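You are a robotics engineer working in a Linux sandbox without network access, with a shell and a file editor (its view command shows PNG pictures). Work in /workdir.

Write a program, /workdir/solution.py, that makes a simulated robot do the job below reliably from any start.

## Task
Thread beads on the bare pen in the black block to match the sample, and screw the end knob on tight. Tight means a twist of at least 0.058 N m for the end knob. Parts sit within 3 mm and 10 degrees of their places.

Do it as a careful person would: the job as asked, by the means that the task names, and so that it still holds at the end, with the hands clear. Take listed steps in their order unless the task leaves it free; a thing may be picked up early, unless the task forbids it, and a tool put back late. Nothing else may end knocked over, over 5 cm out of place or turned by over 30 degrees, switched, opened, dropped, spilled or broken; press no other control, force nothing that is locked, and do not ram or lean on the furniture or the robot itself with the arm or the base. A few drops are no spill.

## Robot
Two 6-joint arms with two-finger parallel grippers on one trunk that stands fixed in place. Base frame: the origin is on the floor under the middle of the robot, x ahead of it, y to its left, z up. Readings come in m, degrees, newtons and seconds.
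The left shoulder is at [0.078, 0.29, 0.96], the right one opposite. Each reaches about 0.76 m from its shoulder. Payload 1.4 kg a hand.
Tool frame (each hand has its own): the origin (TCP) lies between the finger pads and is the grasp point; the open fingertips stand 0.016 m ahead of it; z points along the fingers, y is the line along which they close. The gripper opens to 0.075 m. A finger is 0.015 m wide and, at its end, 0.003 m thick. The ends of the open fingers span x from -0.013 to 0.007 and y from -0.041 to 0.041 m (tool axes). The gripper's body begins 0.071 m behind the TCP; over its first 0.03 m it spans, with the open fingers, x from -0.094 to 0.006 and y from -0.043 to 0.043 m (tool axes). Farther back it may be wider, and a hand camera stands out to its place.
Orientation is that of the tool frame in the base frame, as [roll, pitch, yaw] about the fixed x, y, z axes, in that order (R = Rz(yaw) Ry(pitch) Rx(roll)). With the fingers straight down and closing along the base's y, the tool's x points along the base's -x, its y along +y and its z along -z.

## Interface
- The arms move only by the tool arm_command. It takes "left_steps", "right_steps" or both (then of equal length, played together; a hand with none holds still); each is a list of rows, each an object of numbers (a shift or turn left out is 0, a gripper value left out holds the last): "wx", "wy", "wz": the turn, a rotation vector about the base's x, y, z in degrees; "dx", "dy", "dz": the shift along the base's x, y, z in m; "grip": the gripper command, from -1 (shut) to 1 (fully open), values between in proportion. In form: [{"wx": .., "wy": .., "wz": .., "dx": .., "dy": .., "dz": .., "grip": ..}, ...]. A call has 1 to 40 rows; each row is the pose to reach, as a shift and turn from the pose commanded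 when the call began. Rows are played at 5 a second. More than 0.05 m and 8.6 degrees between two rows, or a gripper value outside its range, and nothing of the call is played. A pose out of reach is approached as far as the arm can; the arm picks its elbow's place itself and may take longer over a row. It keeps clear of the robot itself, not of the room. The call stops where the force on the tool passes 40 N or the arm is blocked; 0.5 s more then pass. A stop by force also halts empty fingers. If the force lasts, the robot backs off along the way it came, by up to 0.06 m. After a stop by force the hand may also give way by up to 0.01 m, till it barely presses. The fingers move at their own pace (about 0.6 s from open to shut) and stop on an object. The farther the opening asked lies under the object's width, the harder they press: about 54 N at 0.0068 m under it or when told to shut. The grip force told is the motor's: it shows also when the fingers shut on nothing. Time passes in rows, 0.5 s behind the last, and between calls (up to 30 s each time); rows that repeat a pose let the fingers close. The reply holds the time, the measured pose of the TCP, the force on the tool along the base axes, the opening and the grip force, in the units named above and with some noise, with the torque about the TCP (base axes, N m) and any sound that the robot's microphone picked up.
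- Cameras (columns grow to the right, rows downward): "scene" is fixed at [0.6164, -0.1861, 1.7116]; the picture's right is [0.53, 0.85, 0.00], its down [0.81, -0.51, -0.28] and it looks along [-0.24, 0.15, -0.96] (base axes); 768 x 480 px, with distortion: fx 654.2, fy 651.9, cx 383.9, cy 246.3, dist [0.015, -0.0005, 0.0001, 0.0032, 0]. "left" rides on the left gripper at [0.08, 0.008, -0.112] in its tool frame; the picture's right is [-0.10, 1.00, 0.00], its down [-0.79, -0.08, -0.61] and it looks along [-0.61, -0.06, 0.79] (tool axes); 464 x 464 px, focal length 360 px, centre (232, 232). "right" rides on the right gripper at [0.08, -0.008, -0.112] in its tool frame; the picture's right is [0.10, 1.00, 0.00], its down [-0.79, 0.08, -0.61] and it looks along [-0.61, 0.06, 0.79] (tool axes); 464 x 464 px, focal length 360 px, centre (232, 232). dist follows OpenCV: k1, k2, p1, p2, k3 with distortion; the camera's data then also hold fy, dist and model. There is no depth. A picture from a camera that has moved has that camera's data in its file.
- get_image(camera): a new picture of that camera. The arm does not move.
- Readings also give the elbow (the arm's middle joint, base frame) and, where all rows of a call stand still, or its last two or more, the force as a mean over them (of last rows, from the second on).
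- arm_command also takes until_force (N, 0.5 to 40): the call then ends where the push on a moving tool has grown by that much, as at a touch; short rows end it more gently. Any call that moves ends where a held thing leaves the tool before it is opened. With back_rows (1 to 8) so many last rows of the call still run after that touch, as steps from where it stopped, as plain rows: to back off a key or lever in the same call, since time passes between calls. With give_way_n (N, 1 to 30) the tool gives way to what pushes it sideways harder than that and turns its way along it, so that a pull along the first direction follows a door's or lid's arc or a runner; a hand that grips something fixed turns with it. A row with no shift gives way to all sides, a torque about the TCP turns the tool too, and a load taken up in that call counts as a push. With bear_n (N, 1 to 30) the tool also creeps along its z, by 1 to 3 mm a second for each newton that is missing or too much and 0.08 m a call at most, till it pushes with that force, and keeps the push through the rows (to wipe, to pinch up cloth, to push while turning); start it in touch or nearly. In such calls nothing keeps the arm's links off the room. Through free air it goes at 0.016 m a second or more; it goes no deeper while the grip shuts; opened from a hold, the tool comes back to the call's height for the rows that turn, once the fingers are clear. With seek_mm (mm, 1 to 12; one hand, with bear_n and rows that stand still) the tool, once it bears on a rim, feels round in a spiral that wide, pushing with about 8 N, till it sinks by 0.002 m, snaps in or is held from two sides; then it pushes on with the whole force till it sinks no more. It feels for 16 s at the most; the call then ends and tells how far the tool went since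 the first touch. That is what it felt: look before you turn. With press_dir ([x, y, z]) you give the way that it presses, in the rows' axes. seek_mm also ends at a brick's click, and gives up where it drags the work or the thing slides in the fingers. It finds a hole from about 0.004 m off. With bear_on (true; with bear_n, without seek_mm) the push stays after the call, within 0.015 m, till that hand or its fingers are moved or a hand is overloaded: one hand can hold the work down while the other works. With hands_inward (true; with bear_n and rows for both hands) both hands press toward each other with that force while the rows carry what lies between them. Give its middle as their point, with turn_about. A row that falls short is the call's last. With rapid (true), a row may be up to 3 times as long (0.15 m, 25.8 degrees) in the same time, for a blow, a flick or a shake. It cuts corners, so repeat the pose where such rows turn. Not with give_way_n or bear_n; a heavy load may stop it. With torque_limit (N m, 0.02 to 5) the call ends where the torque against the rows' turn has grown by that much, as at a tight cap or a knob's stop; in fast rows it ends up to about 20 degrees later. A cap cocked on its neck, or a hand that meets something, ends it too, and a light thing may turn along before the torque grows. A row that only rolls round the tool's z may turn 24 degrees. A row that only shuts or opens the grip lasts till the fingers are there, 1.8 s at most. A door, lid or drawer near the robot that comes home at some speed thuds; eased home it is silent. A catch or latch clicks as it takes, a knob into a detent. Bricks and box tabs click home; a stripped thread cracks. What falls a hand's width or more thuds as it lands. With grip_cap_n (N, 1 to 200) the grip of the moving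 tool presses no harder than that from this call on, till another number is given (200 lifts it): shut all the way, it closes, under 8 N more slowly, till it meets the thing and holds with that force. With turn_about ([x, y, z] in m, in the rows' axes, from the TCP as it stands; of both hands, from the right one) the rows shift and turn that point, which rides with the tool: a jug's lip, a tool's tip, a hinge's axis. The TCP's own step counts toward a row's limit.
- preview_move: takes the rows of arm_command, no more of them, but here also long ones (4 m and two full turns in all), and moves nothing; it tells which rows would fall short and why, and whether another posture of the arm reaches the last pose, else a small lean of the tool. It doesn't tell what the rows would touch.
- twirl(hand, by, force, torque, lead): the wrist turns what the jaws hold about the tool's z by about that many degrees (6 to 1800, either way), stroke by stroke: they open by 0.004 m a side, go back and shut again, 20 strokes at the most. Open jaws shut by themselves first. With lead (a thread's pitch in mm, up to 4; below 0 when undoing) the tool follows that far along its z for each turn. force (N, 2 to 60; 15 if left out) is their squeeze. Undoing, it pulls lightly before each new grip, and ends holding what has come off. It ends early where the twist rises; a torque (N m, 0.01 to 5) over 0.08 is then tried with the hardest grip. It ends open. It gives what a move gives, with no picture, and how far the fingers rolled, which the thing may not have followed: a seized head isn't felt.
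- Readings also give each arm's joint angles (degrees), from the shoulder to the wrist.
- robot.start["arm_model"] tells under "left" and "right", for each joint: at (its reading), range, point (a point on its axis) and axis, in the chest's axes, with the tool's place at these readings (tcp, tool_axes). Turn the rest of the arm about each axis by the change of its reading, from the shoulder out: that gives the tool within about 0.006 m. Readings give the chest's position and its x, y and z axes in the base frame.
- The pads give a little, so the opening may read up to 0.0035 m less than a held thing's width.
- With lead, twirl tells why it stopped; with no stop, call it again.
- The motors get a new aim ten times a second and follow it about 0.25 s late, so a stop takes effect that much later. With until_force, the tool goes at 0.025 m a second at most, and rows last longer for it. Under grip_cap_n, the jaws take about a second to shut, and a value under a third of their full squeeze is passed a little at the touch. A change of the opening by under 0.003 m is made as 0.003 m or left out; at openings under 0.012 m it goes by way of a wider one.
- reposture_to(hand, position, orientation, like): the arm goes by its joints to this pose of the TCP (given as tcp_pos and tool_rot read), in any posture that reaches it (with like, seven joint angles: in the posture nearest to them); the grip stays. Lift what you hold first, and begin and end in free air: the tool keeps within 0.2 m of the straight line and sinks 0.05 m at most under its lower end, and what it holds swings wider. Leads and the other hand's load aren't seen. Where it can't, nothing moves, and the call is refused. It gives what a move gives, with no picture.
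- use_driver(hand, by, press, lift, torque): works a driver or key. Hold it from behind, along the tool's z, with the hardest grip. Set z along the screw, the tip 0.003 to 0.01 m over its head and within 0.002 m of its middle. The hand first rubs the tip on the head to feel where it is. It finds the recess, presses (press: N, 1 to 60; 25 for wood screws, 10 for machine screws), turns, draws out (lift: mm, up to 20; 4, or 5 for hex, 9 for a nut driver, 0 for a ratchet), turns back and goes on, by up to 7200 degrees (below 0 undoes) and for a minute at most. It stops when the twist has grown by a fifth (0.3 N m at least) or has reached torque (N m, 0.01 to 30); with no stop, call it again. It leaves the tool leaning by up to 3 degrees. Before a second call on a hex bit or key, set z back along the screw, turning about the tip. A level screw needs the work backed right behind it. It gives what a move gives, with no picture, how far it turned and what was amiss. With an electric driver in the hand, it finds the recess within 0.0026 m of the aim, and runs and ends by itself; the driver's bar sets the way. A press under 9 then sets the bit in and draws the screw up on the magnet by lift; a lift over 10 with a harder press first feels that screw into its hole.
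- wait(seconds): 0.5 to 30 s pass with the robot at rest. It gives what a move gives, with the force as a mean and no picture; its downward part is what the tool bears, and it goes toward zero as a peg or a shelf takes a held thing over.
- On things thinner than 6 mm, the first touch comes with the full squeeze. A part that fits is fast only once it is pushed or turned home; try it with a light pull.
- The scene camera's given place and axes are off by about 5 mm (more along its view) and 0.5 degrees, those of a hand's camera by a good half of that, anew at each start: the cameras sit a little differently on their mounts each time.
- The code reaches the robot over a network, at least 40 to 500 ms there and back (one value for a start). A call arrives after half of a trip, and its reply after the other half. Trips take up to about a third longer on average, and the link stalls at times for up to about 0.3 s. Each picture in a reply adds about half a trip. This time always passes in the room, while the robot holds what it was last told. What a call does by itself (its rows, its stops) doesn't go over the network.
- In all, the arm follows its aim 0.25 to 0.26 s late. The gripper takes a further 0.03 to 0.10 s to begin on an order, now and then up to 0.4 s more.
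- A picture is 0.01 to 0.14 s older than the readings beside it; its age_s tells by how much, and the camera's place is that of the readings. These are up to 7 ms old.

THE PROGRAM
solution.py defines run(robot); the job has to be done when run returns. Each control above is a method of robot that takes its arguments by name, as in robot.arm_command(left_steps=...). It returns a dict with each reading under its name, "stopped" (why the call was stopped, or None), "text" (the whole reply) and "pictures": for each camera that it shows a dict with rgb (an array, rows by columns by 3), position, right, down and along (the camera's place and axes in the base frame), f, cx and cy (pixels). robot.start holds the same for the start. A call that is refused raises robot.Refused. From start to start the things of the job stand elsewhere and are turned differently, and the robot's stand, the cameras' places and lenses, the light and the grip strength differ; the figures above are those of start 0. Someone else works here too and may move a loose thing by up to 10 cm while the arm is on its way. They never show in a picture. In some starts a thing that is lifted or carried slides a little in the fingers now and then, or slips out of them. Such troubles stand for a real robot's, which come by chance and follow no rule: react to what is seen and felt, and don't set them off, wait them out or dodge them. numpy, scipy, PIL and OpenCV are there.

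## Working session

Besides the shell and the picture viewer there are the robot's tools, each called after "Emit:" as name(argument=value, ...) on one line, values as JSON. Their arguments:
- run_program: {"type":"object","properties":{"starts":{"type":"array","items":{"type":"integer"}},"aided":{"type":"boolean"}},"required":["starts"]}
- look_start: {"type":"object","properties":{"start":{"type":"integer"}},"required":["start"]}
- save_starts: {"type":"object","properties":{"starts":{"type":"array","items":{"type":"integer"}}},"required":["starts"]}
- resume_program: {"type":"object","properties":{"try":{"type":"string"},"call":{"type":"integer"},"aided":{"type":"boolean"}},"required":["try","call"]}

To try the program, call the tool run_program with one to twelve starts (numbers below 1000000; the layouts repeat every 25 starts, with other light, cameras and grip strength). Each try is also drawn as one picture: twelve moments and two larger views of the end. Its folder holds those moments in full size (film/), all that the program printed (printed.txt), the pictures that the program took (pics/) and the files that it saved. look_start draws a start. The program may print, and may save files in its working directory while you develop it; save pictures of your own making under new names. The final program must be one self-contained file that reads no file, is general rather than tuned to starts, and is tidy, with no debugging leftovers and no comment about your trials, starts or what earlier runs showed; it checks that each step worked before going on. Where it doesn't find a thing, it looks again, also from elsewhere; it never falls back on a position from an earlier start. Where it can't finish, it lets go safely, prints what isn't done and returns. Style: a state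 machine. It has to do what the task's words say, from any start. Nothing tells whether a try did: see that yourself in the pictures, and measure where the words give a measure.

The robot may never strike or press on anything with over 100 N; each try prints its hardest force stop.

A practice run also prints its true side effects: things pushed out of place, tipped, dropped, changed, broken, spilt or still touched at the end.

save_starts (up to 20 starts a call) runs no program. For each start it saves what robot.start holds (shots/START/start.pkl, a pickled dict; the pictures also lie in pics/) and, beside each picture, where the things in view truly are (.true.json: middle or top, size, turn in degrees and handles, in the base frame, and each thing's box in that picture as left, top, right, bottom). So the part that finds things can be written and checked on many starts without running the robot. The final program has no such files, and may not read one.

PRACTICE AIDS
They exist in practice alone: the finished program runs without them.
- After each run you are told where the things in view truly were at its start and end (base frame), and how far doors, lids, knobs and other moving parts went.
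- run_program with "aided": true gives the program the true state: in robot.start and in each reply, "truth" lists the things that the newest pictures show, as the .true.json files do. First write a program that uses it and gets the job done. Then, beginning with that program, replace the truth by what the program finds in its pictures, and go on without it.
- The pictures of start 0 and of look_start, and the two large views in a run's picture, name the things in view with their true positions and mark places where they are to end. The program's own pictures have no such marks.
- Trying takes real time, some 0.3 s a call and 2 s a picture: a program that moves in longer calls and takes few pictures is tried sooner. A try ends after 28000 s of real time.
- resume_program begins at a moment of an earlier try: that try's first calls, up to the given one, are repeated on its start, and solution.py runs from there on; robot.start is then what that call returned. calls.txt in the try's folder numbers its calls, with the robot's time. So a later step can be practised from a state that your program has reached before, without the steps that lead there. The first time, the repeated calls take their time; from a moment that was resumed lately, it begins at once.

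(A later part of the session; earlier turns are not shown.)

```bash
cd /workdir && wc -l src/* && cat src/a_head.py src/b_arm.py src/c_rig.py
```

```text
  101 src/a_head.py
  200 src/b_arm.py
  184 src/c_rig.py
  335 src/d_view.py
   75 src/e_calibrate.py
   87 src/f_ground.py
  667 src/g_job.py
 1649 total
"""Thread beads on the bare pen to match the sample, and screw the end knob on tight.

Both hand cameras first survey the table, which also calibrates the arms. Each part is then
picked under its hand's camera and lined up over the rod while the other hand watches from the
side. The knob is screwed on by swinging the hand about the rod until the wrist feels it tight.

Lengths are in metres and angles in radians. A "read" pose is what the motors report; every
other pose is a true one, in a frame whose table top lies at TABLE.
"""
from collections import Counter, namedtuple
from itertools import product

import cv2
import numpy as np
from scipy.spatial.transform import Rotation

MM, DEG = 1e-3, np.pi / 180
UP = np.array([0.0, 0.0, 1.0])
TABLE = 0.74
CRUISE = TABLE + 0.21                      # fingertip height that clears the pen and the sample
BOARD, BLOCK = 10 * MM, 48 * MM            # the heights of a pin board and of a pen's block
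COLLAR, TIP = TABLE + 80 * MM, TABLE + 158 * MM    # where the pen's rod begins and ends
ROD = 1.5 * MM                             # its radius
TIGHT = 0.058                              # N m
OPEN, AJAR = 75 * MM, 34 * MM              # gripper openings
CORNER = np.array([5, 0, 16]) * MM         # between the fingertips' corners on the camera's side, tool frame
HEEL = np.array([-6, 0, 16]) * MM          # and between their other corners
NAIL = np.array([-1, 3.5, 12]) * MM        # on the back of a shut fingertip


class Trouble(Exception):
    """A step did not work out."""


# ---------------------------------------------------------------- geometry

class Pose(namedtuple("Pose", "p R")):
    """A position and its axes (columns)."""

    def at(self, local):
        return self.p + np.asarray(local) @ self.R.T

    def local(self, point):
        return (np.asarray(point) - self.p) @ self.R

    def moved(self, shift):
        return Pose(self.p + shift, self.R)

    def times(self, other):
        return Pose(self.at(other.p), self.R @ other.R)

    def inverse(self):
        return Pose(-self.p @ self.R, self.R.T)


def norm(v):
    return np.linalg.norm(v, axis=-1)


def unit(v):
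    return v / np.linalg.norm(v, axis=-1, keepdims=True)


def flat(v):
    return v * np.array([1.0, 1.0, 0.0])


def wrap(angle, period=2 * np.pi):
    return (angle + period / 2) % period - period / 2


def skew(v):
    return np.array([[0, -v[2], v[1]], [v[2], 0, -v[0]], [-v[1], v[0], 0]])


def turn(vector):
    return cv2.Rodrigues(np.asarray(vector, float))[0]


def turn_between(start, end):
    return Rotation.from_matrix(end @ start.T).as_rotvec()


def damped(matrix, wanted, damping):
    return np.linalg.solve(matrix.T @ matrix + damping * np.eye(matrix.shape[1]), matrix.T @ wanted)


def heading(azimuth):
    return np.array([np.cos(azimuth), np.sin(azimuth), 0.0])


def azimuth_of(v):
    return np.arctan2(v[1], v[0])


def hand_pose(point, azimuth, tilt, offset=CORNER, roll=0.0):
    """The pose that puts `offset` (tool frame) at `point`, fingers leaning toward `azimuth`."""
    axes = turn(UP * azimuth) @ turn([0, np.pi - tilt, 0]) @ turn(UP * roll)
    return Pose(point - axes @ offset, axes)


# ---------------------------------------------------------------- arms

# Balls (x, y, z, radius in the tool frame) that cover the hand; a finger's y counts from its pad.
FINGER_BALLS = np.array([[3, 1.5, 14, 2], [-5, 1.5, 14, 2], [1, 3, 4, 3.5], [-9, 3, 4, 3.5],
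                         [0, 5, -8, 5], [-15, 5, -8, 5], [-2, 8, -24, 8], [-23, 8, -24, 8],
                         [-7, 14, -50, 14], [-38, 14, -50, 14]]) * MM
BODY_BALLS = np.array([*product((-9, -32, -56, -79), (-28, 0, 28), [-86], [18]), (-44, 0, -130, 35),
                       (-44, 0, -175, 35), (20, 0, -135, 10), (50, 0, -127, 10)]) * MM
CAMERA_BALLS = np.array([*product((-10.5, 10.5), (-10.5, 10.5), (-22, -3), [3]), (0, 0, -12, 13)]) * MM   # its own frame
FINGER_END = np.array([*product((-6, 5.5), (0, 2), [16.5]), *product((-21, 2.5), (0, 8.5), [-4])]) * MM
FINGERS = 2 * len(FINGER_BALLS)
HAND = FINGERS + len(BODY_BALLS) + len(CAMERA_BALLS)
GAZE = np.array([-0.375, 0, 0.927])        # the middle of a hand camera's free view, tool frame


class Arm:
    """One arm: its kinematics, its calibration and its latest readings."""

    JOINTS = [0, 1, 3, 4, 5, 6]
    SQUARE = np.array([0, 0, 90, 90, 90, 0]) * DEG       # upper arm up, forearm level, hand down
    STRAIGHT = 15 * DEG                                  # the elbow of the stretched arm
    DRAG = np.array([0.3, 0.63, 0.6, 0.42, 0.35, 0.42]) * DEG       # a joint trails its aim by this
    PLAY = -np.array([0.17, 0.03, 0.01, 0.02, 0.07, 0.04]) * DEG    # and a link its motor by this
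    STIFFNESS = np.array([80, 80, 80, 40, 25, 25])                  # of the motors, N m per radian
    # Calibration: joint offsets, sag per N m, base shift, base tilt, camera turn.
    EXPECTED = np.r_[np.zeros(6), np.array([0, 0.06, 0, 0.4, 1, 1]) * DEG, np.zeros(8)]
    SPREAD = np.r_[np.array([1, 1, 1, 3, 3, 3, 0.001, 0.06, 0.04, 0.15, 0.4, 0.5]) * DEG,
                   np.array([15, 8, 8]) * MM, np.array([0.5, 1, 0.3, 0.3, 0.3]) * DEG]

    def __init__(self, name, start):
        model, chest = start["arm_model"][name], np.array(start["chest position"])
        self.name = name
        self.inward = -1 if name == "left" else 1
        self.rest = np.radians(model["at"])[self.JOINTS]
        self.limits = np.radians(model["range"])[self.JOINTS]
        self.pivots = np.array(model["point"])[self.JOINTS] + chest
        self.axes = unit(np.array(model["axis"])[self.JOINTS])
        self.tool = Pose(model["tcp"] + chest, turn(turn_between(np.eye(3), np.transpose(model["tool_axes"]))))
        pivots, _, tool = self.chain(self.SQUARE)
        wrist = np.r_[pivots[5, :2], pivots[4, 2]]
        self.base = pivots[0]
        self.links = np.diff(np.vstack([pivots[:4], wrist])[:, [2, 0]], axis=0) @ [1, 1j]
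        self.wrist = tool.local(wrist)
        self.errors = self.EXPECTED.copy()
        self.q, self.sense = self.rest, np.zeros(6)
        self.update(start)
        self.aim, self.landed = self.q, False
        self.table_colour = None
        self.given_mount = self.read.inverse().times(given_camera(start["pictures"][name]))
        self.tips = self.given_mount.local(CORNER)         # the fingertips, in the camera's frame

    def update(self, reply, aims=()):
        """Take new readings; the aims on the way there tell on which side each joint's play lies."""
        axes = Rotation.from_euler("xyz", reply[self.name + "_tool_rot"], degrees=True).as_matrix()
        self.read = Pose(np.array(reply[self.name + "_tcp_pos"]), axes)
        self.width, self.twist = reply[self.name + "_gripper_width"], reply[self.name + "_ft_torque"][2]
        q = self.joints(self.read)
        if q is None or q[2] < self.STRAIGHT + 5 * DEG:
            q = np.radians(reply[self.name + "_joint angles"])[self.JOINTS]
        for aim, slack in [(aim, 2 * self.DRAG) for aim in aims] + [(q, 0)]:
            dragged = np.clip(self.q, aim - slack, aim + slack)
            self.q, self.sense = dragged, np.clip(self.sense + (dragged - self.q) / (0.17 * DEG), -1, 1)

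    def chain(self, q):
        """The joints' pivots and axes and the tool's pose at joint angles q."""
        frame, pivots, axes = Pose(np.zeros(3), np.eye(3)), [], []
        for pivot, axis, angle in zip(self.pivots, self.axes, q - self.rest):
            pivots.append(frame.at(pivot))
            axes.append(frame.R @ axis)
            step = turn(axis * angle)
            frame = frame.times(Pose(pivot - step @ pivot, step))
        return np.array(pivots), np.array(axes), frame.times(self.tool)

    def joints(self, pose):
        """The joint angles of a read pose, or None if the arm cannot stretch to it."""
        wrist = pose.at(self.wrist) - self.base
        yaw = azimuth_of(wrist)
        axes = turn(-UP * yaw) @ pose.R * [-1, 1, -1]
        pitch, swing, roll = Rotation.from_matrix(axes).as_euler("YXZ")
        shoulder, upper, fore, drop = self.links        # in the arm's plane: up + i * outward
        reach = wrist[2] + 1j * norm(wrist[:2]) - shoulder - drop * np.exp(1j * pitch)
        bend = (abs(reach) ** 2 - abs(upper) ** 2 - abs(fore) ** 2) / (2 * abs(upper) * abs(fore))
        if abs(bend) > 1:
            return None
        elbow = np.arccos(bend) - np.angle(fore / upper)
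        lift = np.angle(reach / (upper + fore * np.exp(1j * elbow)))
        side = self.inward
        return self.SQUARE + wrap(np.array([side * yaw, lift, elbow, pitch - lift - elbow, -side * swing, -side * roll]))

    def gravity(self, q):
        """The weight's torque on each joint."""
        pivots, axes, tool = self.chain(q)
        centres = np.array([(pivots[1] + pivots[2]) / 2, (pivots[2] + pivots[3]) / 2,
                            pivots[4], pivots[5], tool.at([-0.04, 0, -0.1])])
        weights = np.triu(np.tile([13.7, 9.8, 4.4, 3.9, 6.9], (6, 1)), -1)
        return np.einsum("jk,jki,ji->j", weights, np.cross(UP, centres - pivots[:, None]), axes)

    def deflection(self, load):
        return self.errors[:6] + self.errors[6:12] * load

    def footing(self):
        tilt = turn(np.r_[self.errors[15:17], 0])
        return Pose(self.base - tilt @ self.base + self.errors[12:15], tilt)

    def mount(self):
        """The camera's true pose in the tool frame."""
        axes = turn(self.errors[17:20]) @ self.given_mount.R
        return Pose(CORNER - axes @ self.tips, axes)

    def true_pose(self, q, sense=0, read=None):
        """Where the tool truly is at joint readings q; a read pose adds its finer digits."""
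        pose = self.footing().times(self.chain(q + self.deflection(self.gravity(q)) + self.PLAY * sense)[2])
        return pose if read is None else pose.times(self.chain(q)[2].inverse().times(read))

    @property
    def pose(self):
        return self.true_pose(self.q, self.sense, self.read)

    def twists(self, view):
        """How each calibration error shifts (rows 0-2) and turns (rows 3-5) a view's camera."""
        pivots, axes, _ = self.chain(view.q)
        eye = view.camera.p
        joints = np.c_[np.cross(axes, eye - pivots), axes].T
        tilt = np.r_[-skew(eye - self.base), np.eye(3)][:, :2]
        mount = np.r_[-skew(eye - view.tool.at(CORNER)), np.eye(3)] @ view.tool.R
        return np.c_[joints, joints * self.gravity(view.q), np.eye(6, 3), tilt, mount]

    def solve(self, pose, spare=4 * DEG):
        """The joint readings that give a true pose, or None if it is not well within reach."""
        q = self.joints(self.footing().inverse().times(pose))
        if q is None:
            return None
        q = q - self.deflection(self.gravity(q))
        inside = np.all((q > self.limits[:, 0] + spare) & (q < self.limits[:, 1] - spare))
        return q if inside and q[2] > self.STRAIGHT + 5 * DEG + spare else None

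    def change(self, shift):
        """The change of the joints that shifts the tool a little."""
        start, q = self.chain(self.q)[2], self.q
        for _ in range(3):
            pivots, axes, tool = self.chain(q)
            miss = np.r_[start.p + shift - tool.p, turn_between(tool.R, start.R)]
            q = q + damped(np.c_[np.cross(axes, tool.p - pivots), axes].T, miss, 2e-4)
        return q - self.q

    def push(self, force):
        """How far the aim has to lead the joints for the tool to push with a force."""
        pivots, axes, tool = self.chain(self.q)
        return np.cross(axes, tool.p - pivots) @ force / self.STIFFNESS

    def run_up(self, q):
        """A change that moves every joint but the last, and lifts the fingertips straight up."""
        pivots, axes, tool = self.chain(q)
        levers, wrist = np.cross(axes, tool.at(CORNER) - pivots).T, np.array([-3, 3.7, 0]) * DEG
        return np.r_[damped(levers[:, :3], 22 * MM * UP - levers[:, 3:] @ wrist, 5e-4), wrist]

    def fall(self, offset):
        """How a point of the tool moves per radian of the shoulder."""
        return (self.true_pose(self.q + 0.01 * np.eye(6)[1]).at(offset) - self.true_pose(self.q).at(offset)) / 0.01

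    def crossing(self, offset, height):
        """Where a point of the tool passes a height if only the shoulder turns."""
        point, fall = self.pose.at(offset), self.fall(offset)
        return point + fall * (height - point[2]) / fall[2]

    def balls(self, q, width):
        """Balls (x, y, z, radius) that cover the arm, the fingers first."""
        pivots, axes, tool = self.chain(q + self.deflection(self.gravity(q)))
        finger = FINGER_BALLS + [0, width / 2, 0, 0]
        camera = np.c_[self.given_mount.at(CAMERA_BALLS[:, :3]), CAMERA_BALLS[:, 3]]
        hand = np.vstack([finger, finger * [1, -1, 1, 1], BODY_BALLS, camera])
        centres = np.vstack([tool.at(hand[:, :3]), tool.at(self.wrist) - 0.07 * axes[4],
                             np.linspace(pivots[3], pivots[2], 7), np.linspace(pivots[2], pivots[1], 6)[1:]])
        return np.c_[self.footing().at(centres), np.r_[hand[:, 3], np.full(len(centres) - len(hand), 0.04)]]

    def bearing(self, point):
        return azimuth_of(point - self.base)

    def distance(self, point):
        return norm(flat(point - self.base))

    def home(self, bearing=-5 * DEG):
        """A high pose near the shoulder; bearings count toward the other arm."""
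        azimuth = bearing * self.inward
        return hand_pose(flat(self.base) + 0.22 * heading(azimuth) + (CRUISE + 0.06) * UP, azimuth, 15 * DEG)

    def perch(self, bearing):
        """A pose so high that the other arm can work under it."""
        azimuth = bearing * self.inward
        return hand_pose(flat(self.base) + 0.38 * heading(azimuth) + (TABLE + 0.56) * UP, azimuth, 70 * DEG)

    def facing(self, target, azimuth, tilt, distance):
        """A pose whose camera sees a target from a distance, just past the fingertips."""
        return hand_pose(target, azimuth, tilt, offset=self.given_mount.p + distance * GAZE)


def given_camera(picture):
    return Pose(np.array(picture["position"]), np.c_[picture["right"], picture["down"], picture["along"]])


class Rig:
    """Moves the two arms and takes their pictures."""

    LEVERS = np.array([0.76, 0.76, 0.55, 0.3, 0.2, 0.02])    # bounds on the TCP's way per radian
    EASINGS = sorted(product(np.arange(0, 0.12, 0.003), np.arange(0, 45, 4) * DEG), key=lambda e: e[0] + 0.3 * e[1])

    def __init__(self, robot):
        self.robot = robot
        self.arms = [Arm(name, robot.start) for name in ("left", "right")]
        self.ground = Ground()
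        self.towers = []                # balls that cover the pen and the sample

    def anchor(self, arm):
        """Command the arm to where it stands, so that its aim is known exactly."""
        orientation = Rotation.from_matrix(arm.read.R).as_euler("xyz", degrees=True)
        reply = self.robot.reposture_to(hand=arm.name, position=arm.read.p.tolist(), orientation=orientation.tolist(),
                                        like=np.insert(arm.q / DEG, 2, 0).tolist())
        arm.aim = arm.q
        arm.update(reply)

    def other(self, arm):
        return self.arms[arm is self.arms[0]]

    def look(self, arm):
        return View(arm, self.robot.get_image(camera=arm.name)["pictures"][arm.name])

    def steps(self, start, path):
        """A joint path, divided so finely that each step makes one row."""
        steps = []
        for end in path:
            way = abs(end - start)
            count = int(max(way @ self.LEVERS / 0.048, way.sum() / (8.4 * DEG))) + 1
            steps += list(np.linspace(start, end, count + 1)[1:])
            start = end
        return steps

    def move(self, arm, path, opening=None, **options):
        """Lead the arm's aim along a joint path and let it come to rest."""
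        steps, arm.landed = self.steps(arm.aim, [*path, path[-1]]), False
        while steps:
            batch, steps = steps[:40], steps[40:]
            start, rows = arm.chain(arm.aim)[2], []
            for q in batch:
                tool = arm.chain(q)[2]
                values = np.r_[tool.p - start.p, turn_between(start.R, tool.R) / DEG]
                rows.append(dict(zip(("dx", "dy", "dz", "wx", "wy", "wz"), values.tolist())))
                if opening is not None:
                    rows[-1]["grip"] = float(np.clip(2 * opening / OPEN - 1, -1, 1))
            reply = self.robot.arm_command(**{arm.name + "_steps": rows}, **options)
            arm.update(reply, batch)
            self.other(arm).update(reply)
            arm.aim = batch[-1]
            if reply["stopped"] or "out of reach" in reply["text"] or norm(tool.p - arm.read.p) > 0.04:
                raise Trouble(f"the {arm.name} arm stopped: {reply['stopped'] or 'it fell short'}")

    def grip(self, arm, opening, force=200):
        self.move(arm, [arm.aim] * 2, opening, grip_cap_n=force)

    def mean_twist(self, arm):
        """The torque on the resting tool about the vertical, from many readings."""
        return np.mean([self.robot.wait(seconds=0.5)[arm.name + "_ft_torque"][2] for _ in range(16)])

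    def follow(self, arm, path, opening=None):
        """Take the joints themselves along a path, aiming ahead of it by their drag."""
        steps = np.array([arm.q] + self.steps(arm.q, path))
        lead, aims = np.clip(arm.aim - arm.q, -arm.DRAG, arm.DRAG), []
        for step, change in zip(steps[1:], np.diff(steps, axis=0)):
            lead = np.clip(lead + 4 * change, -arm.DRAG, arm.DRAG)
            aims.append(step + lead)
        self.move(arm, aims, opening)

    def joints(self, arm, pose):
        q = arm.solve(pose, 0)
        if q is None:
            raise Trouble(f"a move is out of the {arm.name} arm's reach")
        return q

    def line(self, arm, start, end):
        """Joint angles along the straight way between two true poses."""
        swing = turn_between(start.R, end.R)
        count = int(max(norm(end.p - start.p) / 0.02, norm(swing) / (6 * DEG))) + 1
        return [self.joints(arm, Pose(start.p + part * (end.p - start.p), turn(part * swing) @ start.R))
                for part in np.arange(1, count + 1) / count]

    def climb(self, arm, pose):
        """Joint angles from a true pose up to cruising height; the hand draws back or leans as it must."""
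        height, outward, path = max(0, CRUISE - pose.at(CORNER)[2]), heading(arm.bearing(pose.p)), []
        back, axis = outward * np.sign(0.3 - arm.distance(pose.p)), np.cross(outward, UP)
        for lift in np.linspace(0, height, int(height / 0.02) + 2):
            ways = (arm.solve(Pose(pose.p + lift * UP + shift * back, turn(lean * axis) @ pose.R), 2 * DEG * (lift > 0))
                    for shift, lean in self.EASINGS)
            path.append(next((q for q in ways if q is not None), None))
            if path[-1] is None:
                raise Trouble(f"a move is out of the {arm.name} arm's reach")
        return path

    def can_descend(self, arm, pose, opening):
        """Whether the hand can come down to a true pose past everything that stands."""
        try:
            return all(self.ground.room(arm.balls(q, opening), self.towers) > 0 for q in self.climb(arm, pose)[2:])
        except Trouble:
            return False

    def rise(self, arm):
        if arm.pose.at(CORNER)[2] < CRUISE - 5 * MM:
            self.follow(arm, self.climb(arm, arm.pose)[1:])

    def gap(self, arm, q, width, other_q=None):
        """The room between this arm at q and the other one."""
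        other = self.other(arm)
        return gap_between(arm.balls(q, width), other.balls(other.q if other_q is None else other_q, other.width))

    def travel(self, arm, goal, opening=None):
        """Go up, across and down to a true pose, clear of the other arm."""
        rise, fall = self.climb(arm, arm.pose)[1:], self.climb(arm, goal)[::-1]
        for via in [[]] + [[arm.solve(arm.home(bearing * DEG))] for bearing in (-5, 25)]:
            across = self.steps(rise[-1], via + fall[:1])
            rooms = [min(self.gap(arm, q, arm.width) - 0.012, self.ground.room(arm.balls(q, arm.width), self.towers))
                     for q in rise[-1:] + across]
            if min(rooms) > min(0, rooms[0] - 2 * MM):
                return self.follow(arm, rise + across + fall[1:], opening)
        raise Trouble(f"the {arm.name} arm has no free way")

    def land(self, arm, offset, point, level, height):
        """Stop a point of the tool at a place, within a level and a height tolerance if it can.

        Friction makes small steps uneven, so each try comes in briskly from above.
        """
        aim = arm.q + arm.change(point - arm.pose.at(offset))
        run_up = arm.run_up(aim)
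        aim += arm.aim - arm.q if arm.landed else -np.sign(run_up) * arm.DRAG
        for attempt in range(7):
            if aim[2] < arm.STRAIGHT:
                raise Trouble(f"a place is out of the {arm.name} arm's reach")
            self.move(arm, [aim + part * run_up for part in (1, 1, 2 / 3, 1 / 3, 0)])
            arm.landed, arm.sense = True, -np.sign(run_up)
            miss = point - arm.pose.at(offset)
            note("    land", miss * 1e3, (point - arm.crossing(offset, point[2])) * 1e3)
            if norm(point - arm.crossing(offset, point[2])) < level and abs(miss[2]) < height:
                break
            aim = aim + arm.change(miss) * (0.5 if attempt else 0.8)

    def hover(self, arm, offset, point, height, tolerance):
        """Stop at a height over a place, so that sinking leads to it."""
        fall = arm.fall(offset)
        self.land(arm, offset, point + height * fall / fall[2], tolerance, 2.5 * MM)

    def dip(self, arm, angle):
        """Turn the shoulder alone downward; its drag grows with the arm's reach."""
        drag = (0.3 + 1.15 * arm.distance(arm.pose.p)) * DEG
        self.move(arm, [arm.q + np.eye(6)[1] * part * (drag + angle) for part in (0.3, 0.5, 0.7, 0.85, 1)])

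    def sink(self, arm, offset, height):
        """Lower a point of the tool to a height, on the line that the shoulder gives it."""
        self.dip(arm, (height - arm.pose.at(offset)[2]) / arm.fall(offset)[2])

    def touch_down(self, arm):
        """Sink until the fingertips rest lightly on what is under them, and return its height."""
        def lowest():
            return arm.pose.at([CORNER, HEEL])[:, 2].min() - abs(arm.pose.R[2, 1]) * arm.width / 2

        for _ in range(7):
            shoulder, height = arm.q[1], lowest()
            self.dip(arm, 0.8 * DEG)
            note("    touch %.2f %.1f" % ((arm.q[1] - shoulder) / DEG, lowest() * 1e3), DEV['calls'][-1][2][arm.name + '_contact_force'])
            if arm.q[1] - shoulder < 0.25 * DEG or height - lowest() < 0.5 * MM:
                return lowest()
        raise Trouble("the fingertips do not meet the table")

    def parking(self, arm):
        """The pose in which an arm waits, clear of the walls."""
        perches = (arm.perch(bearing) for bearing in np.radians([-10, 0, 10, 20]))
        return next((pose for pose in perches if self.ground.room(arm.balls(arm.solve(pose), OPEN)) > 0.04), arm.home())

    def park(self, arm):
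        pose = self.parking(arm)
        if norm(arm.pose.p - pose.p) > 0.03:
            self.travel(arm, pose)


def gap_between(first, second):
    return np.min(norm(first[:, None, :3] - second[:, :3]) - first[:, None, 3] - second[:, 3])
```

```bash
cd /workdir && sed -n 1,420p src/g_job.py
```

```text
# ---------------------------------------------------------------- the job

# Survey views: ahead of and beside the work's middle (m), the hand's swing and tilt (degrees).
SIGHTS = [(-0.06, -0.22, 0, 10), (0.08, -0.22, 30, 20), (0.18, -0.08, 15, 12), (-0.10, -0.05, -20, 5),
          (0.06, 0, 25, 30), (0.19, 0.03, -10, 12), (-0.02, 0, 0, 18), (0.08, 0.18, -35, 20),
          (-0.08, 0.16, 10, 10), (0.01, 0.08, -45, 25)]
# A picking hand's tilt and swing (degrees); the fine ones serve only where no usual one does.
USUAL = list(product((-30, -20, -10, 10, 20, 25, 30, 35, 40, 45, 48, 51, 54), range(-120, 121, 10)))
FINE = list(product([*range(-35, 0, 5), *range(5, 40, 5), *range(40, 55, 2)], range(-120, 121, 5)))
ABOVE = 55 * MM * UP                                            # from where it looks at its part
DRAW = 40 * MM                                                  # how far a part out of reach is drawn nearer
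TRIALS = np.array([0, 0, 0.9, -0.9, 0, 1.5, -1.5]) * MM         # lengthwise offsets of the tries at the rod
Grasp = namedtuple("Grasp", "arm azimuth tilt opening")
Post = namedtuple("Post", "cost azimuth pose balls")            # a place to watch a pen from
Threading = namedtuple("Threading", "cost azimuth watch")


def strain(q):
    """A cost that grows as the arm stretches, which makes it less precise."""
    return max(0, 65 - q[2] / DEG) / 10 + max(0, 38 - q[2] / DEG) / 2


def tower(place):
    return [np.r_[place[:2], height, 13 * MM] for height in np.arange(COLLAR - 25 * MM, TIP + 5 * MM, 10 * MM)]


def grip_point(kind, tilt):
    """Where a part's middle lies in the tool frame when the fingertips reach round its foot."""
    lowest = np.array([-1.5 * MM * np.sign(tilt), 0, max(1.6 * MM, 0.32 * kind.half) - kind.half])
    return hand_pose(lowest, 0, tilt, CORNER if tilt > 0 else HEEL).local(np.zeros(3))


class Job:
    """The state machine: each state is a method that returns the next one."""

    TRIES = 7                           # at one step
    TURNS = 9                           # of the knob at the most
    MARGIN = 0.035                      # N m, several times the error of a measured twist

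    def __init__(self, robot):
        self.rig = Rig(robot)
        self.arms, self.ground = self.rig.arms, self.rig.ground
        self.things = []
        self.pen = self.tip = self.sample = None
        self.order, self.done = [], 0
        self.posts, self.ways, self.tried = {}, {}, []
        self.thing = self.grasp = self.held = None
        self.in_doubt = False           # whether the next part may be on the rod already
        self.twists = []                # read at the end of each stroke on the knob
        self.turned = self.surplus = 0.0        # the sums of the strokes' angles and of their twists beyond TIGHT
        self.verified = False
        self.failures, self.searches = Counter(), 0

    def run(self):
        state = self.survey
        while state:
            try:
                state = state()
            except (Trouble, self.rig.robot.Refused) as trouble:
                print(f"{state.__name__}: {trouble}")
                self.failures[state.__name__, self.done] += 1
                spent = self.failures[state.__name__, self.done] >= self.TRIES
                state = self.finish if spent else self.recover

    @property
    def kind(self):
        return self.order[self.done]

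    @property
    def tight(self):
        return self.surplus > self.MARGIN

    @property
    def seat(self):
        """The height of the top of what is threaded."""
        return COLLAR + sum(2 * kind.half for kind in self.order[:self.done])

    def rest(self, number):
        """Where the middle of a part belongs."""
        tops = np.cumsum([2 * kind.half for kind in self.order])
        return flat(self.pen) + (COLLAR + tops[number] - self.order[number].half) * UP

    @property
    def foot(self):
        """The point about which the pen leans in its socket."""
        return flat(self.pen) + (TABLE + 6 * MM) * UP

    # ------------------------------------------------------------ looking around

    def survey(self):
        """Look over the table from many poses, calibrate the arms and find everything."""
        views = []
        for arm in self.arms:
            self.rig.anchor(arm)
            for bearing in (50, 25, -5):
                self.rig.travel(arm, arm.home(bearing * DEG), OPEN)
                views.append(self.rig.look(arm))
        self.ground.carve(views, self.arms)
        self.ground.solid[:] = False
        self.ground.measure()
        beads = [found[0].place for kind in BEADS[1:] if (found := gather(spot(views, kind), kind, 45, least=2))]
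        if not beads:
            raise Trouble("no beads in view")
        views += self.look_around(flat(np.mean(beads, axis=0)) + TABLE * UP, SIGHTS)
        for arm in self.arms:
            find_fingertips(arm, [view for view in views if view.arm is arm])
        for view in views:
            view.place()
        calibrate(self.arms, views)
        self.ground.clear()
        self.update_things(views)
        return self.read_sample

    def look_around(self, middle, sights):
        ahead, views = unit(flat(middle)), []
        for arm in self.arms:
            self.rig.park(self.rig.other(arm))
            for far, beside, swing, tilt in sights:
                target = middle + far * ahead + beside * arm.inward * np.cross(UP, ahead)
                pose = self.overview(arm, target, swing * DEG * arm.inward, tilt * DEG)
                if pose is not None:
                    self.rig.travel(arm, pose, OPEN)
                    views.append(self.rig.look(arm))
        return views

    def overview(self, arm, target, swing, tilt):
        """A high pose that looks at a target, as near to the given swing and tilt as there is room."""
        changes = sorted(product(range(-75, 76, 15), range(0, 41, 5)), key=lambda c: abs(c[0]) + 3 * c[1])
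        for more_swing, more_tilt in np.radians(changes):
            angles = arm.bearing(target) + swing + more_swing, tilt + more_tilt
            near = arm.facing(target, *angles, 0)
            pose = arm.facing(target, *angles, (near.at(CORNER)[2] - CRUISE - 0.02) / (near.R @ GAZE)[2])
            q = arm.solve(pose)
            if (q is not None and arm.distance(pose.p) > 0.19 and self.rig.gap(arm, q, OPEN) > 0.05
                    and self.ground.room(arm.balls(q, OPEN), self.rig.towers) > 0.04):
                return pose
        return None

    def update_things(self, views):
        """Take the pen, the sample, the loose parts and the obstacles from new views."""
        things = take_stock(views)
        for barrel in [thing for thing in things if thing.kind is BARREL][1::-1]:
            top = np.array([flat(barrel.place) + 22 * MM * heading(a) + (TABLE + BLOCK) * UP for a in range(6)])
            colour = np.median([sample(s.view.colour, s.view.project(top)[None]) for s in barrel.sightings], axis=(0, 1, 2))
            if WOOD.likeness(colour) > 0.5:
                self.sample = barrel.place
            elif colour[2] < -0.6 and (self.pen is None or norm(barrel.place - self.pen) > 4 * MM):
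                self.pen, self.tip = barrel.place, flat(barrel.place) + TIP * UP
        if self.pen is None or self.sample is None:
            raise Trouble("the bare pen or the sample is not in view")
        fresh = [Thing(thing.kind, thing.place) for thing in things if thing.kind in PARTS and norm(thing.place - self.pen) < 0.45]
        self.things = fresh + [old for old in self.things if seen_empty(views, old.place) == 0
                               and all(norm(old.place - new.place) > 0.02 for new in fresh)]
        self.rig.towers = tower(self.pen) + tower(self.sample)
        self.ground.carve(views, self.arms)
        self.ground.forget([self.pen, self.sample], self.things)
        self.ground.measure()
        self.posts, self.ways = {arm: self.find_posts(arm, self.pen, TIP - 30 * MM) for arm in self.arms}, {}

    def find_posts(self, arm, place, height):
        """The poses from which an arm's camera sees a pen from the side, the best first."""
        target, posts = flat(place) + height * UP, []
        for distance, swing in product((0.25, 0.29, 0.33, 0.38, 0.44), np.radians(range(-100, 101, 5))):
            azimuth = arm.bearing(place) + swing
            for tilt in np.radians([40, 33]):
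                pose = arm.facing(target, azimuth, tilt, distance)
                q = arm.solve(pose)
                if q is not None and self.in_sight(pose.times(arm.mount()).p, target):
                    balls = arm.balls(q, OPEN)
                    if self.ground.room(balls, self.rig.towers) > 0.015 and arm.distance(pose.p) > 0.17:
                        posts.append(Post(12 * (distance - 0.25) + 0.1 * abs(swing) + strain(q), azimuth, pose, balls))
                        break
        return sorted(posts, key=lambda post: post.cost)

    def side_views(self, place, count):
        """Close views of a pen from different sides."""
        views, azimuths = [], []
        for arm in sorted(self.arms, key=lambda each: each.distance(place)):
            self.rig.park(self.rig.other(arm))
            for post in self.find_posts(arm, place, COLLAR + 30 * MM) if len(views) < count else []:
                if len(views) < count and all(abs(wrap(post.azimuth - azimuth)) > 27 * DEG for azimuth in azimuths):
                    self.rig.travel(arm, post.pose, OPEN)
                    views.append(self.rig.look(arm))
                    azimuths.append(post.azimuth)
        if not views:
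            raise Trouble("no pose gives a side view")
        return views

    def in_sight(self, eye, target):
        """Whether the other pen stands neither before nor behind the one that is looked at."""
        side = unit(np.cross(UP, target - eye))
        return max(abs(side @ (place - eye)) for place in (self.pen, self.sample)) > 0.035

    def read_pen(self, place, count):
        """The beads on a finished pen from the collar up, or None if they are not clear."""
        views = self.side_views(place, count)
        for view in views:
            barrel = trace(view, BARREL, place, view.pixels(10 * MM, place))
            view.camera = view.camera.moved(place - view.on_plane(barrel.pixel, place))
        kinds, scores = zip(*read_stack(views, place))
        note("  stack", [(k.name, round(s, 2)) for k, s in zip(kinds, scores)])
        return list(kinds) if min(scores) > 0.3 else None

    def read_sample(self):
        beads = self.read_pen(self.sample, 2 + self.failures["read_sample", 0])
        if beads is None:
            raise Trouble("the sample's beads are not clear")
        self.order = beads + [KNOB]
        print("sample:", ", ".join(kind.name for kind in self.order))
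        return self.choose

    def search(self):
        """Look over the table again, each time from other poses."""
        self.searches += 1
        wider = 1 + 0.15 * self.failures["choose", self.done]
        sights = np.array(SIGHTS[self.searches % 2::2]) * [wider, wider, 1, 1]
        sights += np.random.default_rng(self.searches).uniform(-1, 1, sights.shape) * [0.03, 0.03, 15, 3]
        self.update_things(self.look_around(flat(self.pen) * 0.9 + TABLE * UP, sights))
        return self.inspect if self.in_doubt else self.pending

    @property
    def pending(self):
        """The state that begins the first step that is not done."""
        if not self.order:
            return self.read_sample
        return self.choose if self.done < len(self.order) else self.verify if self.tight else self.screw

    def seated(self, view, number, lift=0.0):
        """How far from its nominal place a view shows a threaded bead, or None if it is not there."""
        kind, rest = self.order[number], self.rest(number) + lift * UP
        place = view.on_plane(trace(view, kind, rest, view.pixels(8 * MM, rest)).pixel, rest)
        note("  seated", view.id, kind.name, (place - rest) * 1e3, "%.2f" % match([view], kind, place))
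        return place - rest if match([view], kind, place) > 0.3 and abs(place - rest)[2] < 5 * MM else None

    def inspect(self):
        """See whether the part that left the fingers got onto the pen."""
        loose = sum(thing.kind is self.kind for thing in self.things)
        self.in_doubt = False
        if loose >= self.order[self.done:].count(self.kind):
            return self.choose
        if self.kind is KNOB or all(self.seated(view, self.done) is not None for view in self.side_views(self.pen, 2)):
            return self.advance
        return self.choose

    def verify(self):
        """Compare the finished pen with the sample."""
        if self.read_pen(self.pen, 2 + self.failures["verify", self.done]) != self.order[:-1]:
            raise Trouble("the pen does not look like the sample")
        self.verified = True
        return self.finish

    # ------------------------------------------------------------ picking

    def choose(self):
        """Choose the next part, the arm and the hand's direction."""
        things = [thing for thing in self.things if thing.kind is self.kind]
        if not things:
            raise Trouble(f"no {self.kind.name} is in view")
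        for angles in (USUAL, FINE):
            plans = [(cost + self.afterwards(grasp), grasp, thing)
                     for thing in things for cost, grasp in self.grasps(thing, angles)]
            for _, grasp, thing in sorted(plans, key=lambda plan: plan[0]):
                arm, azimuth, tilt, opening = grasp
                if self.rig.can_descend(arm, hand_pose(thing.place, azimuth, tilt, grip_point(thing.kind, tilt)), opening):
                    self.grasp, self.thing = grasp, thing
                    note("  chose", self.thing.place * 1e3, self.grasp.arm.name, (self.grasp.azimuth - self.grasp.arm.bearing(self.thing.place)) / DEG, self.grasp.tilt / DEG, self.grasp.opening * 1e3)
                    self.tried.append(grasp)
                    return self.pick
        self.thing = things[self.failures["rake", self.done] % len(things)]
        return self.rake

    def afterwards(self, grasp):
        """The cost of what follows from a grasp; one that cannot thread has to put its part down."""
        way = self.threading(grasp.arm, grasp.tilt)
        repeats = sum(each.arm is grasp.arm and abs(each.azimuth - grasp.azimuth) < 15 * DEG for each in self.tried)
        return 3 * repeats + (way.cost if way else 20)

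    def obstacles(self, but=None):
        """Balls that cover the pens and the loose parts."""
        return self.rig.towers + [np.r_[thing.place, thing.kind.radius] for thing in self.things if thing is not but]

    def grasps(self, thing, angles):
        """The ways to take a part, each with its cost."""
        others = self.obstacles(but=thing)
        for arm, (tilt, swing) in product(self.arms, np.radians(angles)):
            azimuth = arm.bearing(thing.place) + swing
            pose = hand_pose(thing.place, azimuth, tilt, grip_point(thing.kind, tilt))
            q = arm.solve(pose, 2 * DEG)
            if q is None or not self.ground.shows(pose.times(arm.mount()).p + ABOVE, thing.place, others):
                continue
            for spare, penalty in ((21 * MM, 0), (11 * MM, 2)):
                opening = 2 * thing.kind.radius + spare
                room = self.ground.room(arm.balls(q, opening), others, int(thing.raised))
                if room > 0:
                    cost = (abs(tilt / DEG - 36) + abs(swing / DEG) / 5) / 8 + strain(q) / 2
                    yield cost + penalty + 0.5 * max(0, 10 - room / MM), Grasp(arm, azimuth, tilt, opening)
                if room > 10 * MM:
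                    break

    def close_in(self, arm, pose, opening):
        """Go to above a pose at the chosen part, and return the hand's sighting of the part from there."""
        self.rig.park(self.rig.other(arm))
        self.rig.travel(arm, pose.moved(ABOVE), opening)
        self.things.remove(self.thing)
        seen = self.sight(arm, self.thing.place, 15 * MM)
        if seen.share < (0.2 if self.kind is KNOB else 0.6) or self.kind.oddness(seen.colour) > 1.3:
            raise Trouble(f"the {self.kind.name} is no longer where it was")
        return seen

    def pick(self):
        """Take the part under the hand's camera and lift it.

        A view from above and the height at which the fingertips touch down give the part's place;
        the flat view from between the fingers only centres it sideways.
        """
        arm, azimuth, tilt, opening = self.grasp
        offset = grip_point(self.kind, tilt)
        above = self.close_in(arm, hand_pose(self.thing.place, azimuth, tilt, offset), opening)
        place = above.view.at_height(above.pixel, self.thing.place[2])
        self.rig.land(arm, offset, place + 22 * MM * UP, 3 * MM, 3 * MM)
        self.rig.hover(arm, offset, place, 2.5 * MM, 2.5 * MM)
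        height = self.rig.touch_down(arm) + self.kind.half
        if abs(height - place[2]) > 6 * MM:
            raise Trouble("the fingertips meet something at another height than the part's foot")
        place = above.view.at_height(above.pixel, height)
        close = self.sight(arm, place, 3 * MM)
        if close.share > 0.6:
            side = close.view.across(place)
            place += side * (side @ (close.view.on_plane(close.pixel, place) - place))
        self.rig.land(arm, offset, place, 1.3 * MM, 0.9 * MM)
        if norm(place - arm.pose.at(offset)) > 3 * MM:
            raise Trouble("the fingers do not get to the part")
        self.rig.grip(arm, 0)
        self.held = arm.pose.local(place) * [1, 0, 1]
        self.check_hold()
        self.rig.rise(arm)
        return self.align if self.threading(arm, tilt) else self.set_down

    def rake_plan(self):
        """The arm, its roomiest pose and the point of its shut fingers that rests on the part's far side."""
        thing, plans = self.thing, []
        arm = min(self.arms, key=lambda each: each.distance(thing.place))
        bearing, others = arm.bearing(thing.place), self.obstacles(but=thing)
        edge = thing.place + thing.kind.half * UP + 4 * MM * heading(bearing)
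        for tilt, swing, side in product(np.radians(range(40, 61, 2)), np.radians(range(-30, 31, 5)), (1, -1)):
            offset = NAIL * [1, -side, 1]
            pose = hand_pose(edge, bearing + swing, tilt, offset, side * 90 * DEG)
            ends = [arm.solve(pose.moved(-way * heading(bearing)), 8 * DEG) for way in (0, DRAW)]
            if all(q is not None for q in ends):
                room = min(self.ground.room(arm.balls(q, 0), others) for q in ends)
                if room > 0:
                    plans.append((strain(ends[0]) + 0.5 * max(0, 12 - room / MM), pose, offset))
        for _, pose, offset in sorted(plans, key=lambda plan: plan[0]):
            if not thing.raised and self.rig.can_descend(arm, pose, 0):
                note("  rake", arm.name, _, arm.solve(pose) / DEG)
                return arm, pose, offset
        raise Trouble(f"the {self.kind.name} is out of reach")

    def rake(self):
        """Draw a part that no grasp reaches toward the robot, under the side of the shut fingers."""
        arm, pose, offset = self.rake_plan()
        above = self.close_in(arm, pose, 0)
        place = above.view.at_height(above.pixel, self.thing.place[2])
        edge = pose.at(offset) + place - self.thing.place
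        self.rig.land(arm, offset, edge + 22 * MM * UP, 3 * MM, 3 * MM)
        self.rig.hover(arm, offset, edge, 6 * MM, 2 * MM)
        self.rig.touch_down(arm)
        start, pressed = arm.pose, arm.pose.moved(-10 * MM * UP)
        way = -(DRAW + 10 * MM) * heading(arm.bearing(place))       # the pressing hand trails by the excess
        self.rig.follow(arm, self.rig.line(arm, pressed, pressed.moved(way)))
        self.things.append(Thing(self.kind, place + flat(arm.pose.at(offset) - start.at(offset))))
        note("  raked", (arm.pose.at(offset) - start.at(offset)) * 1e3)
        self.rig.rise(arm)
        return self.choose

    def sight(self, arm, place, reach):
        """A hand's sighting of the next part within reach of a place."""
        view, kind = self.rig.look(arm), self.kind
        mask = np.maximum(view.standing(), np.maximum(view.mask(kind), 0.4 * (kind is KNOB)))
        seen = examine(view, kind, place, view.pixels(reach, place), mask)
        if reach > 5 * MM:
            seen = examine(view, kind, view.at_height(seen.pixel, place[2]), 3, mask)
        note("  sight", view.id, kind.name, view.at_height(seen.pixel, place[2]) * 1e3, "%.2f %.2f" % (seen.share, kind.oddness(seen.colour)), seen.pixel - view.project(place))
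        return seen

    def holding(self):
        return -1 * MM < 2 * self.kind.radius - self.grasp.arm.width < 4 * MM

    def check_hold(self):
        if not self.holding():
            raise Trouble(f"the fingers do not hold the {self.kind.name}")

    # ------------------------------------------------------------ threading

    def over_pen(self, arm, azimuth, tilt, height, offset):
        """The joints that hold a part on the pen's axis at a height, if there is room for the arm."""
        q = arm.solve(hand_pose(flat(self.pen) + height * UP, azimuth, tilt, offset))
        if q is None or self.ground.room(arm.balls(q, AJAR), tower(self.sample)) < 12 * MM:
            return None
        return q

    def threading(self, arm, tilt):
        """The hand's azimuth over the pen and a pose from which the other hand can watch."""
        key = arm, tilt, self.done, self.failures["align", self.done]
        if key not in self.ways:
            self.ways[key] = self.plan_threading(arm, tilt) if tilt > 19 * DEG else None
        return self.ways[key]

    def plan_threading(self, arm, tilt):
        offset, ways = grip_point(self.kind, tilt), []
        wanted = (135 + 5 * (self.failures["align", self.done] % 3)) * DEG
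        for swing in range(-30, 71, 10):
            azimuth = arm.bearing(self.pen) + swing * DEG * arm.inward
            path = [self.over_pen(arm, azimuth, tilt, height, offset) for height in (TIP + 0.04, TIP + 0.01, self.seat)]
            if all(q is not None for q in path):
                busy = np.vstack([arm.balls(q, AJAR) for q in path])
                for post in self.posts[self.rig.other(arm)]:
                    error = abs(abs(wrap(azimuth - post.azimuth)) - wanted)
                    if error < 18 * DEG:
                        cost = abs(swing - 22) / 40 + strain(path[1]) + post.cost + (error / (9 * DEG)) ** 2
```

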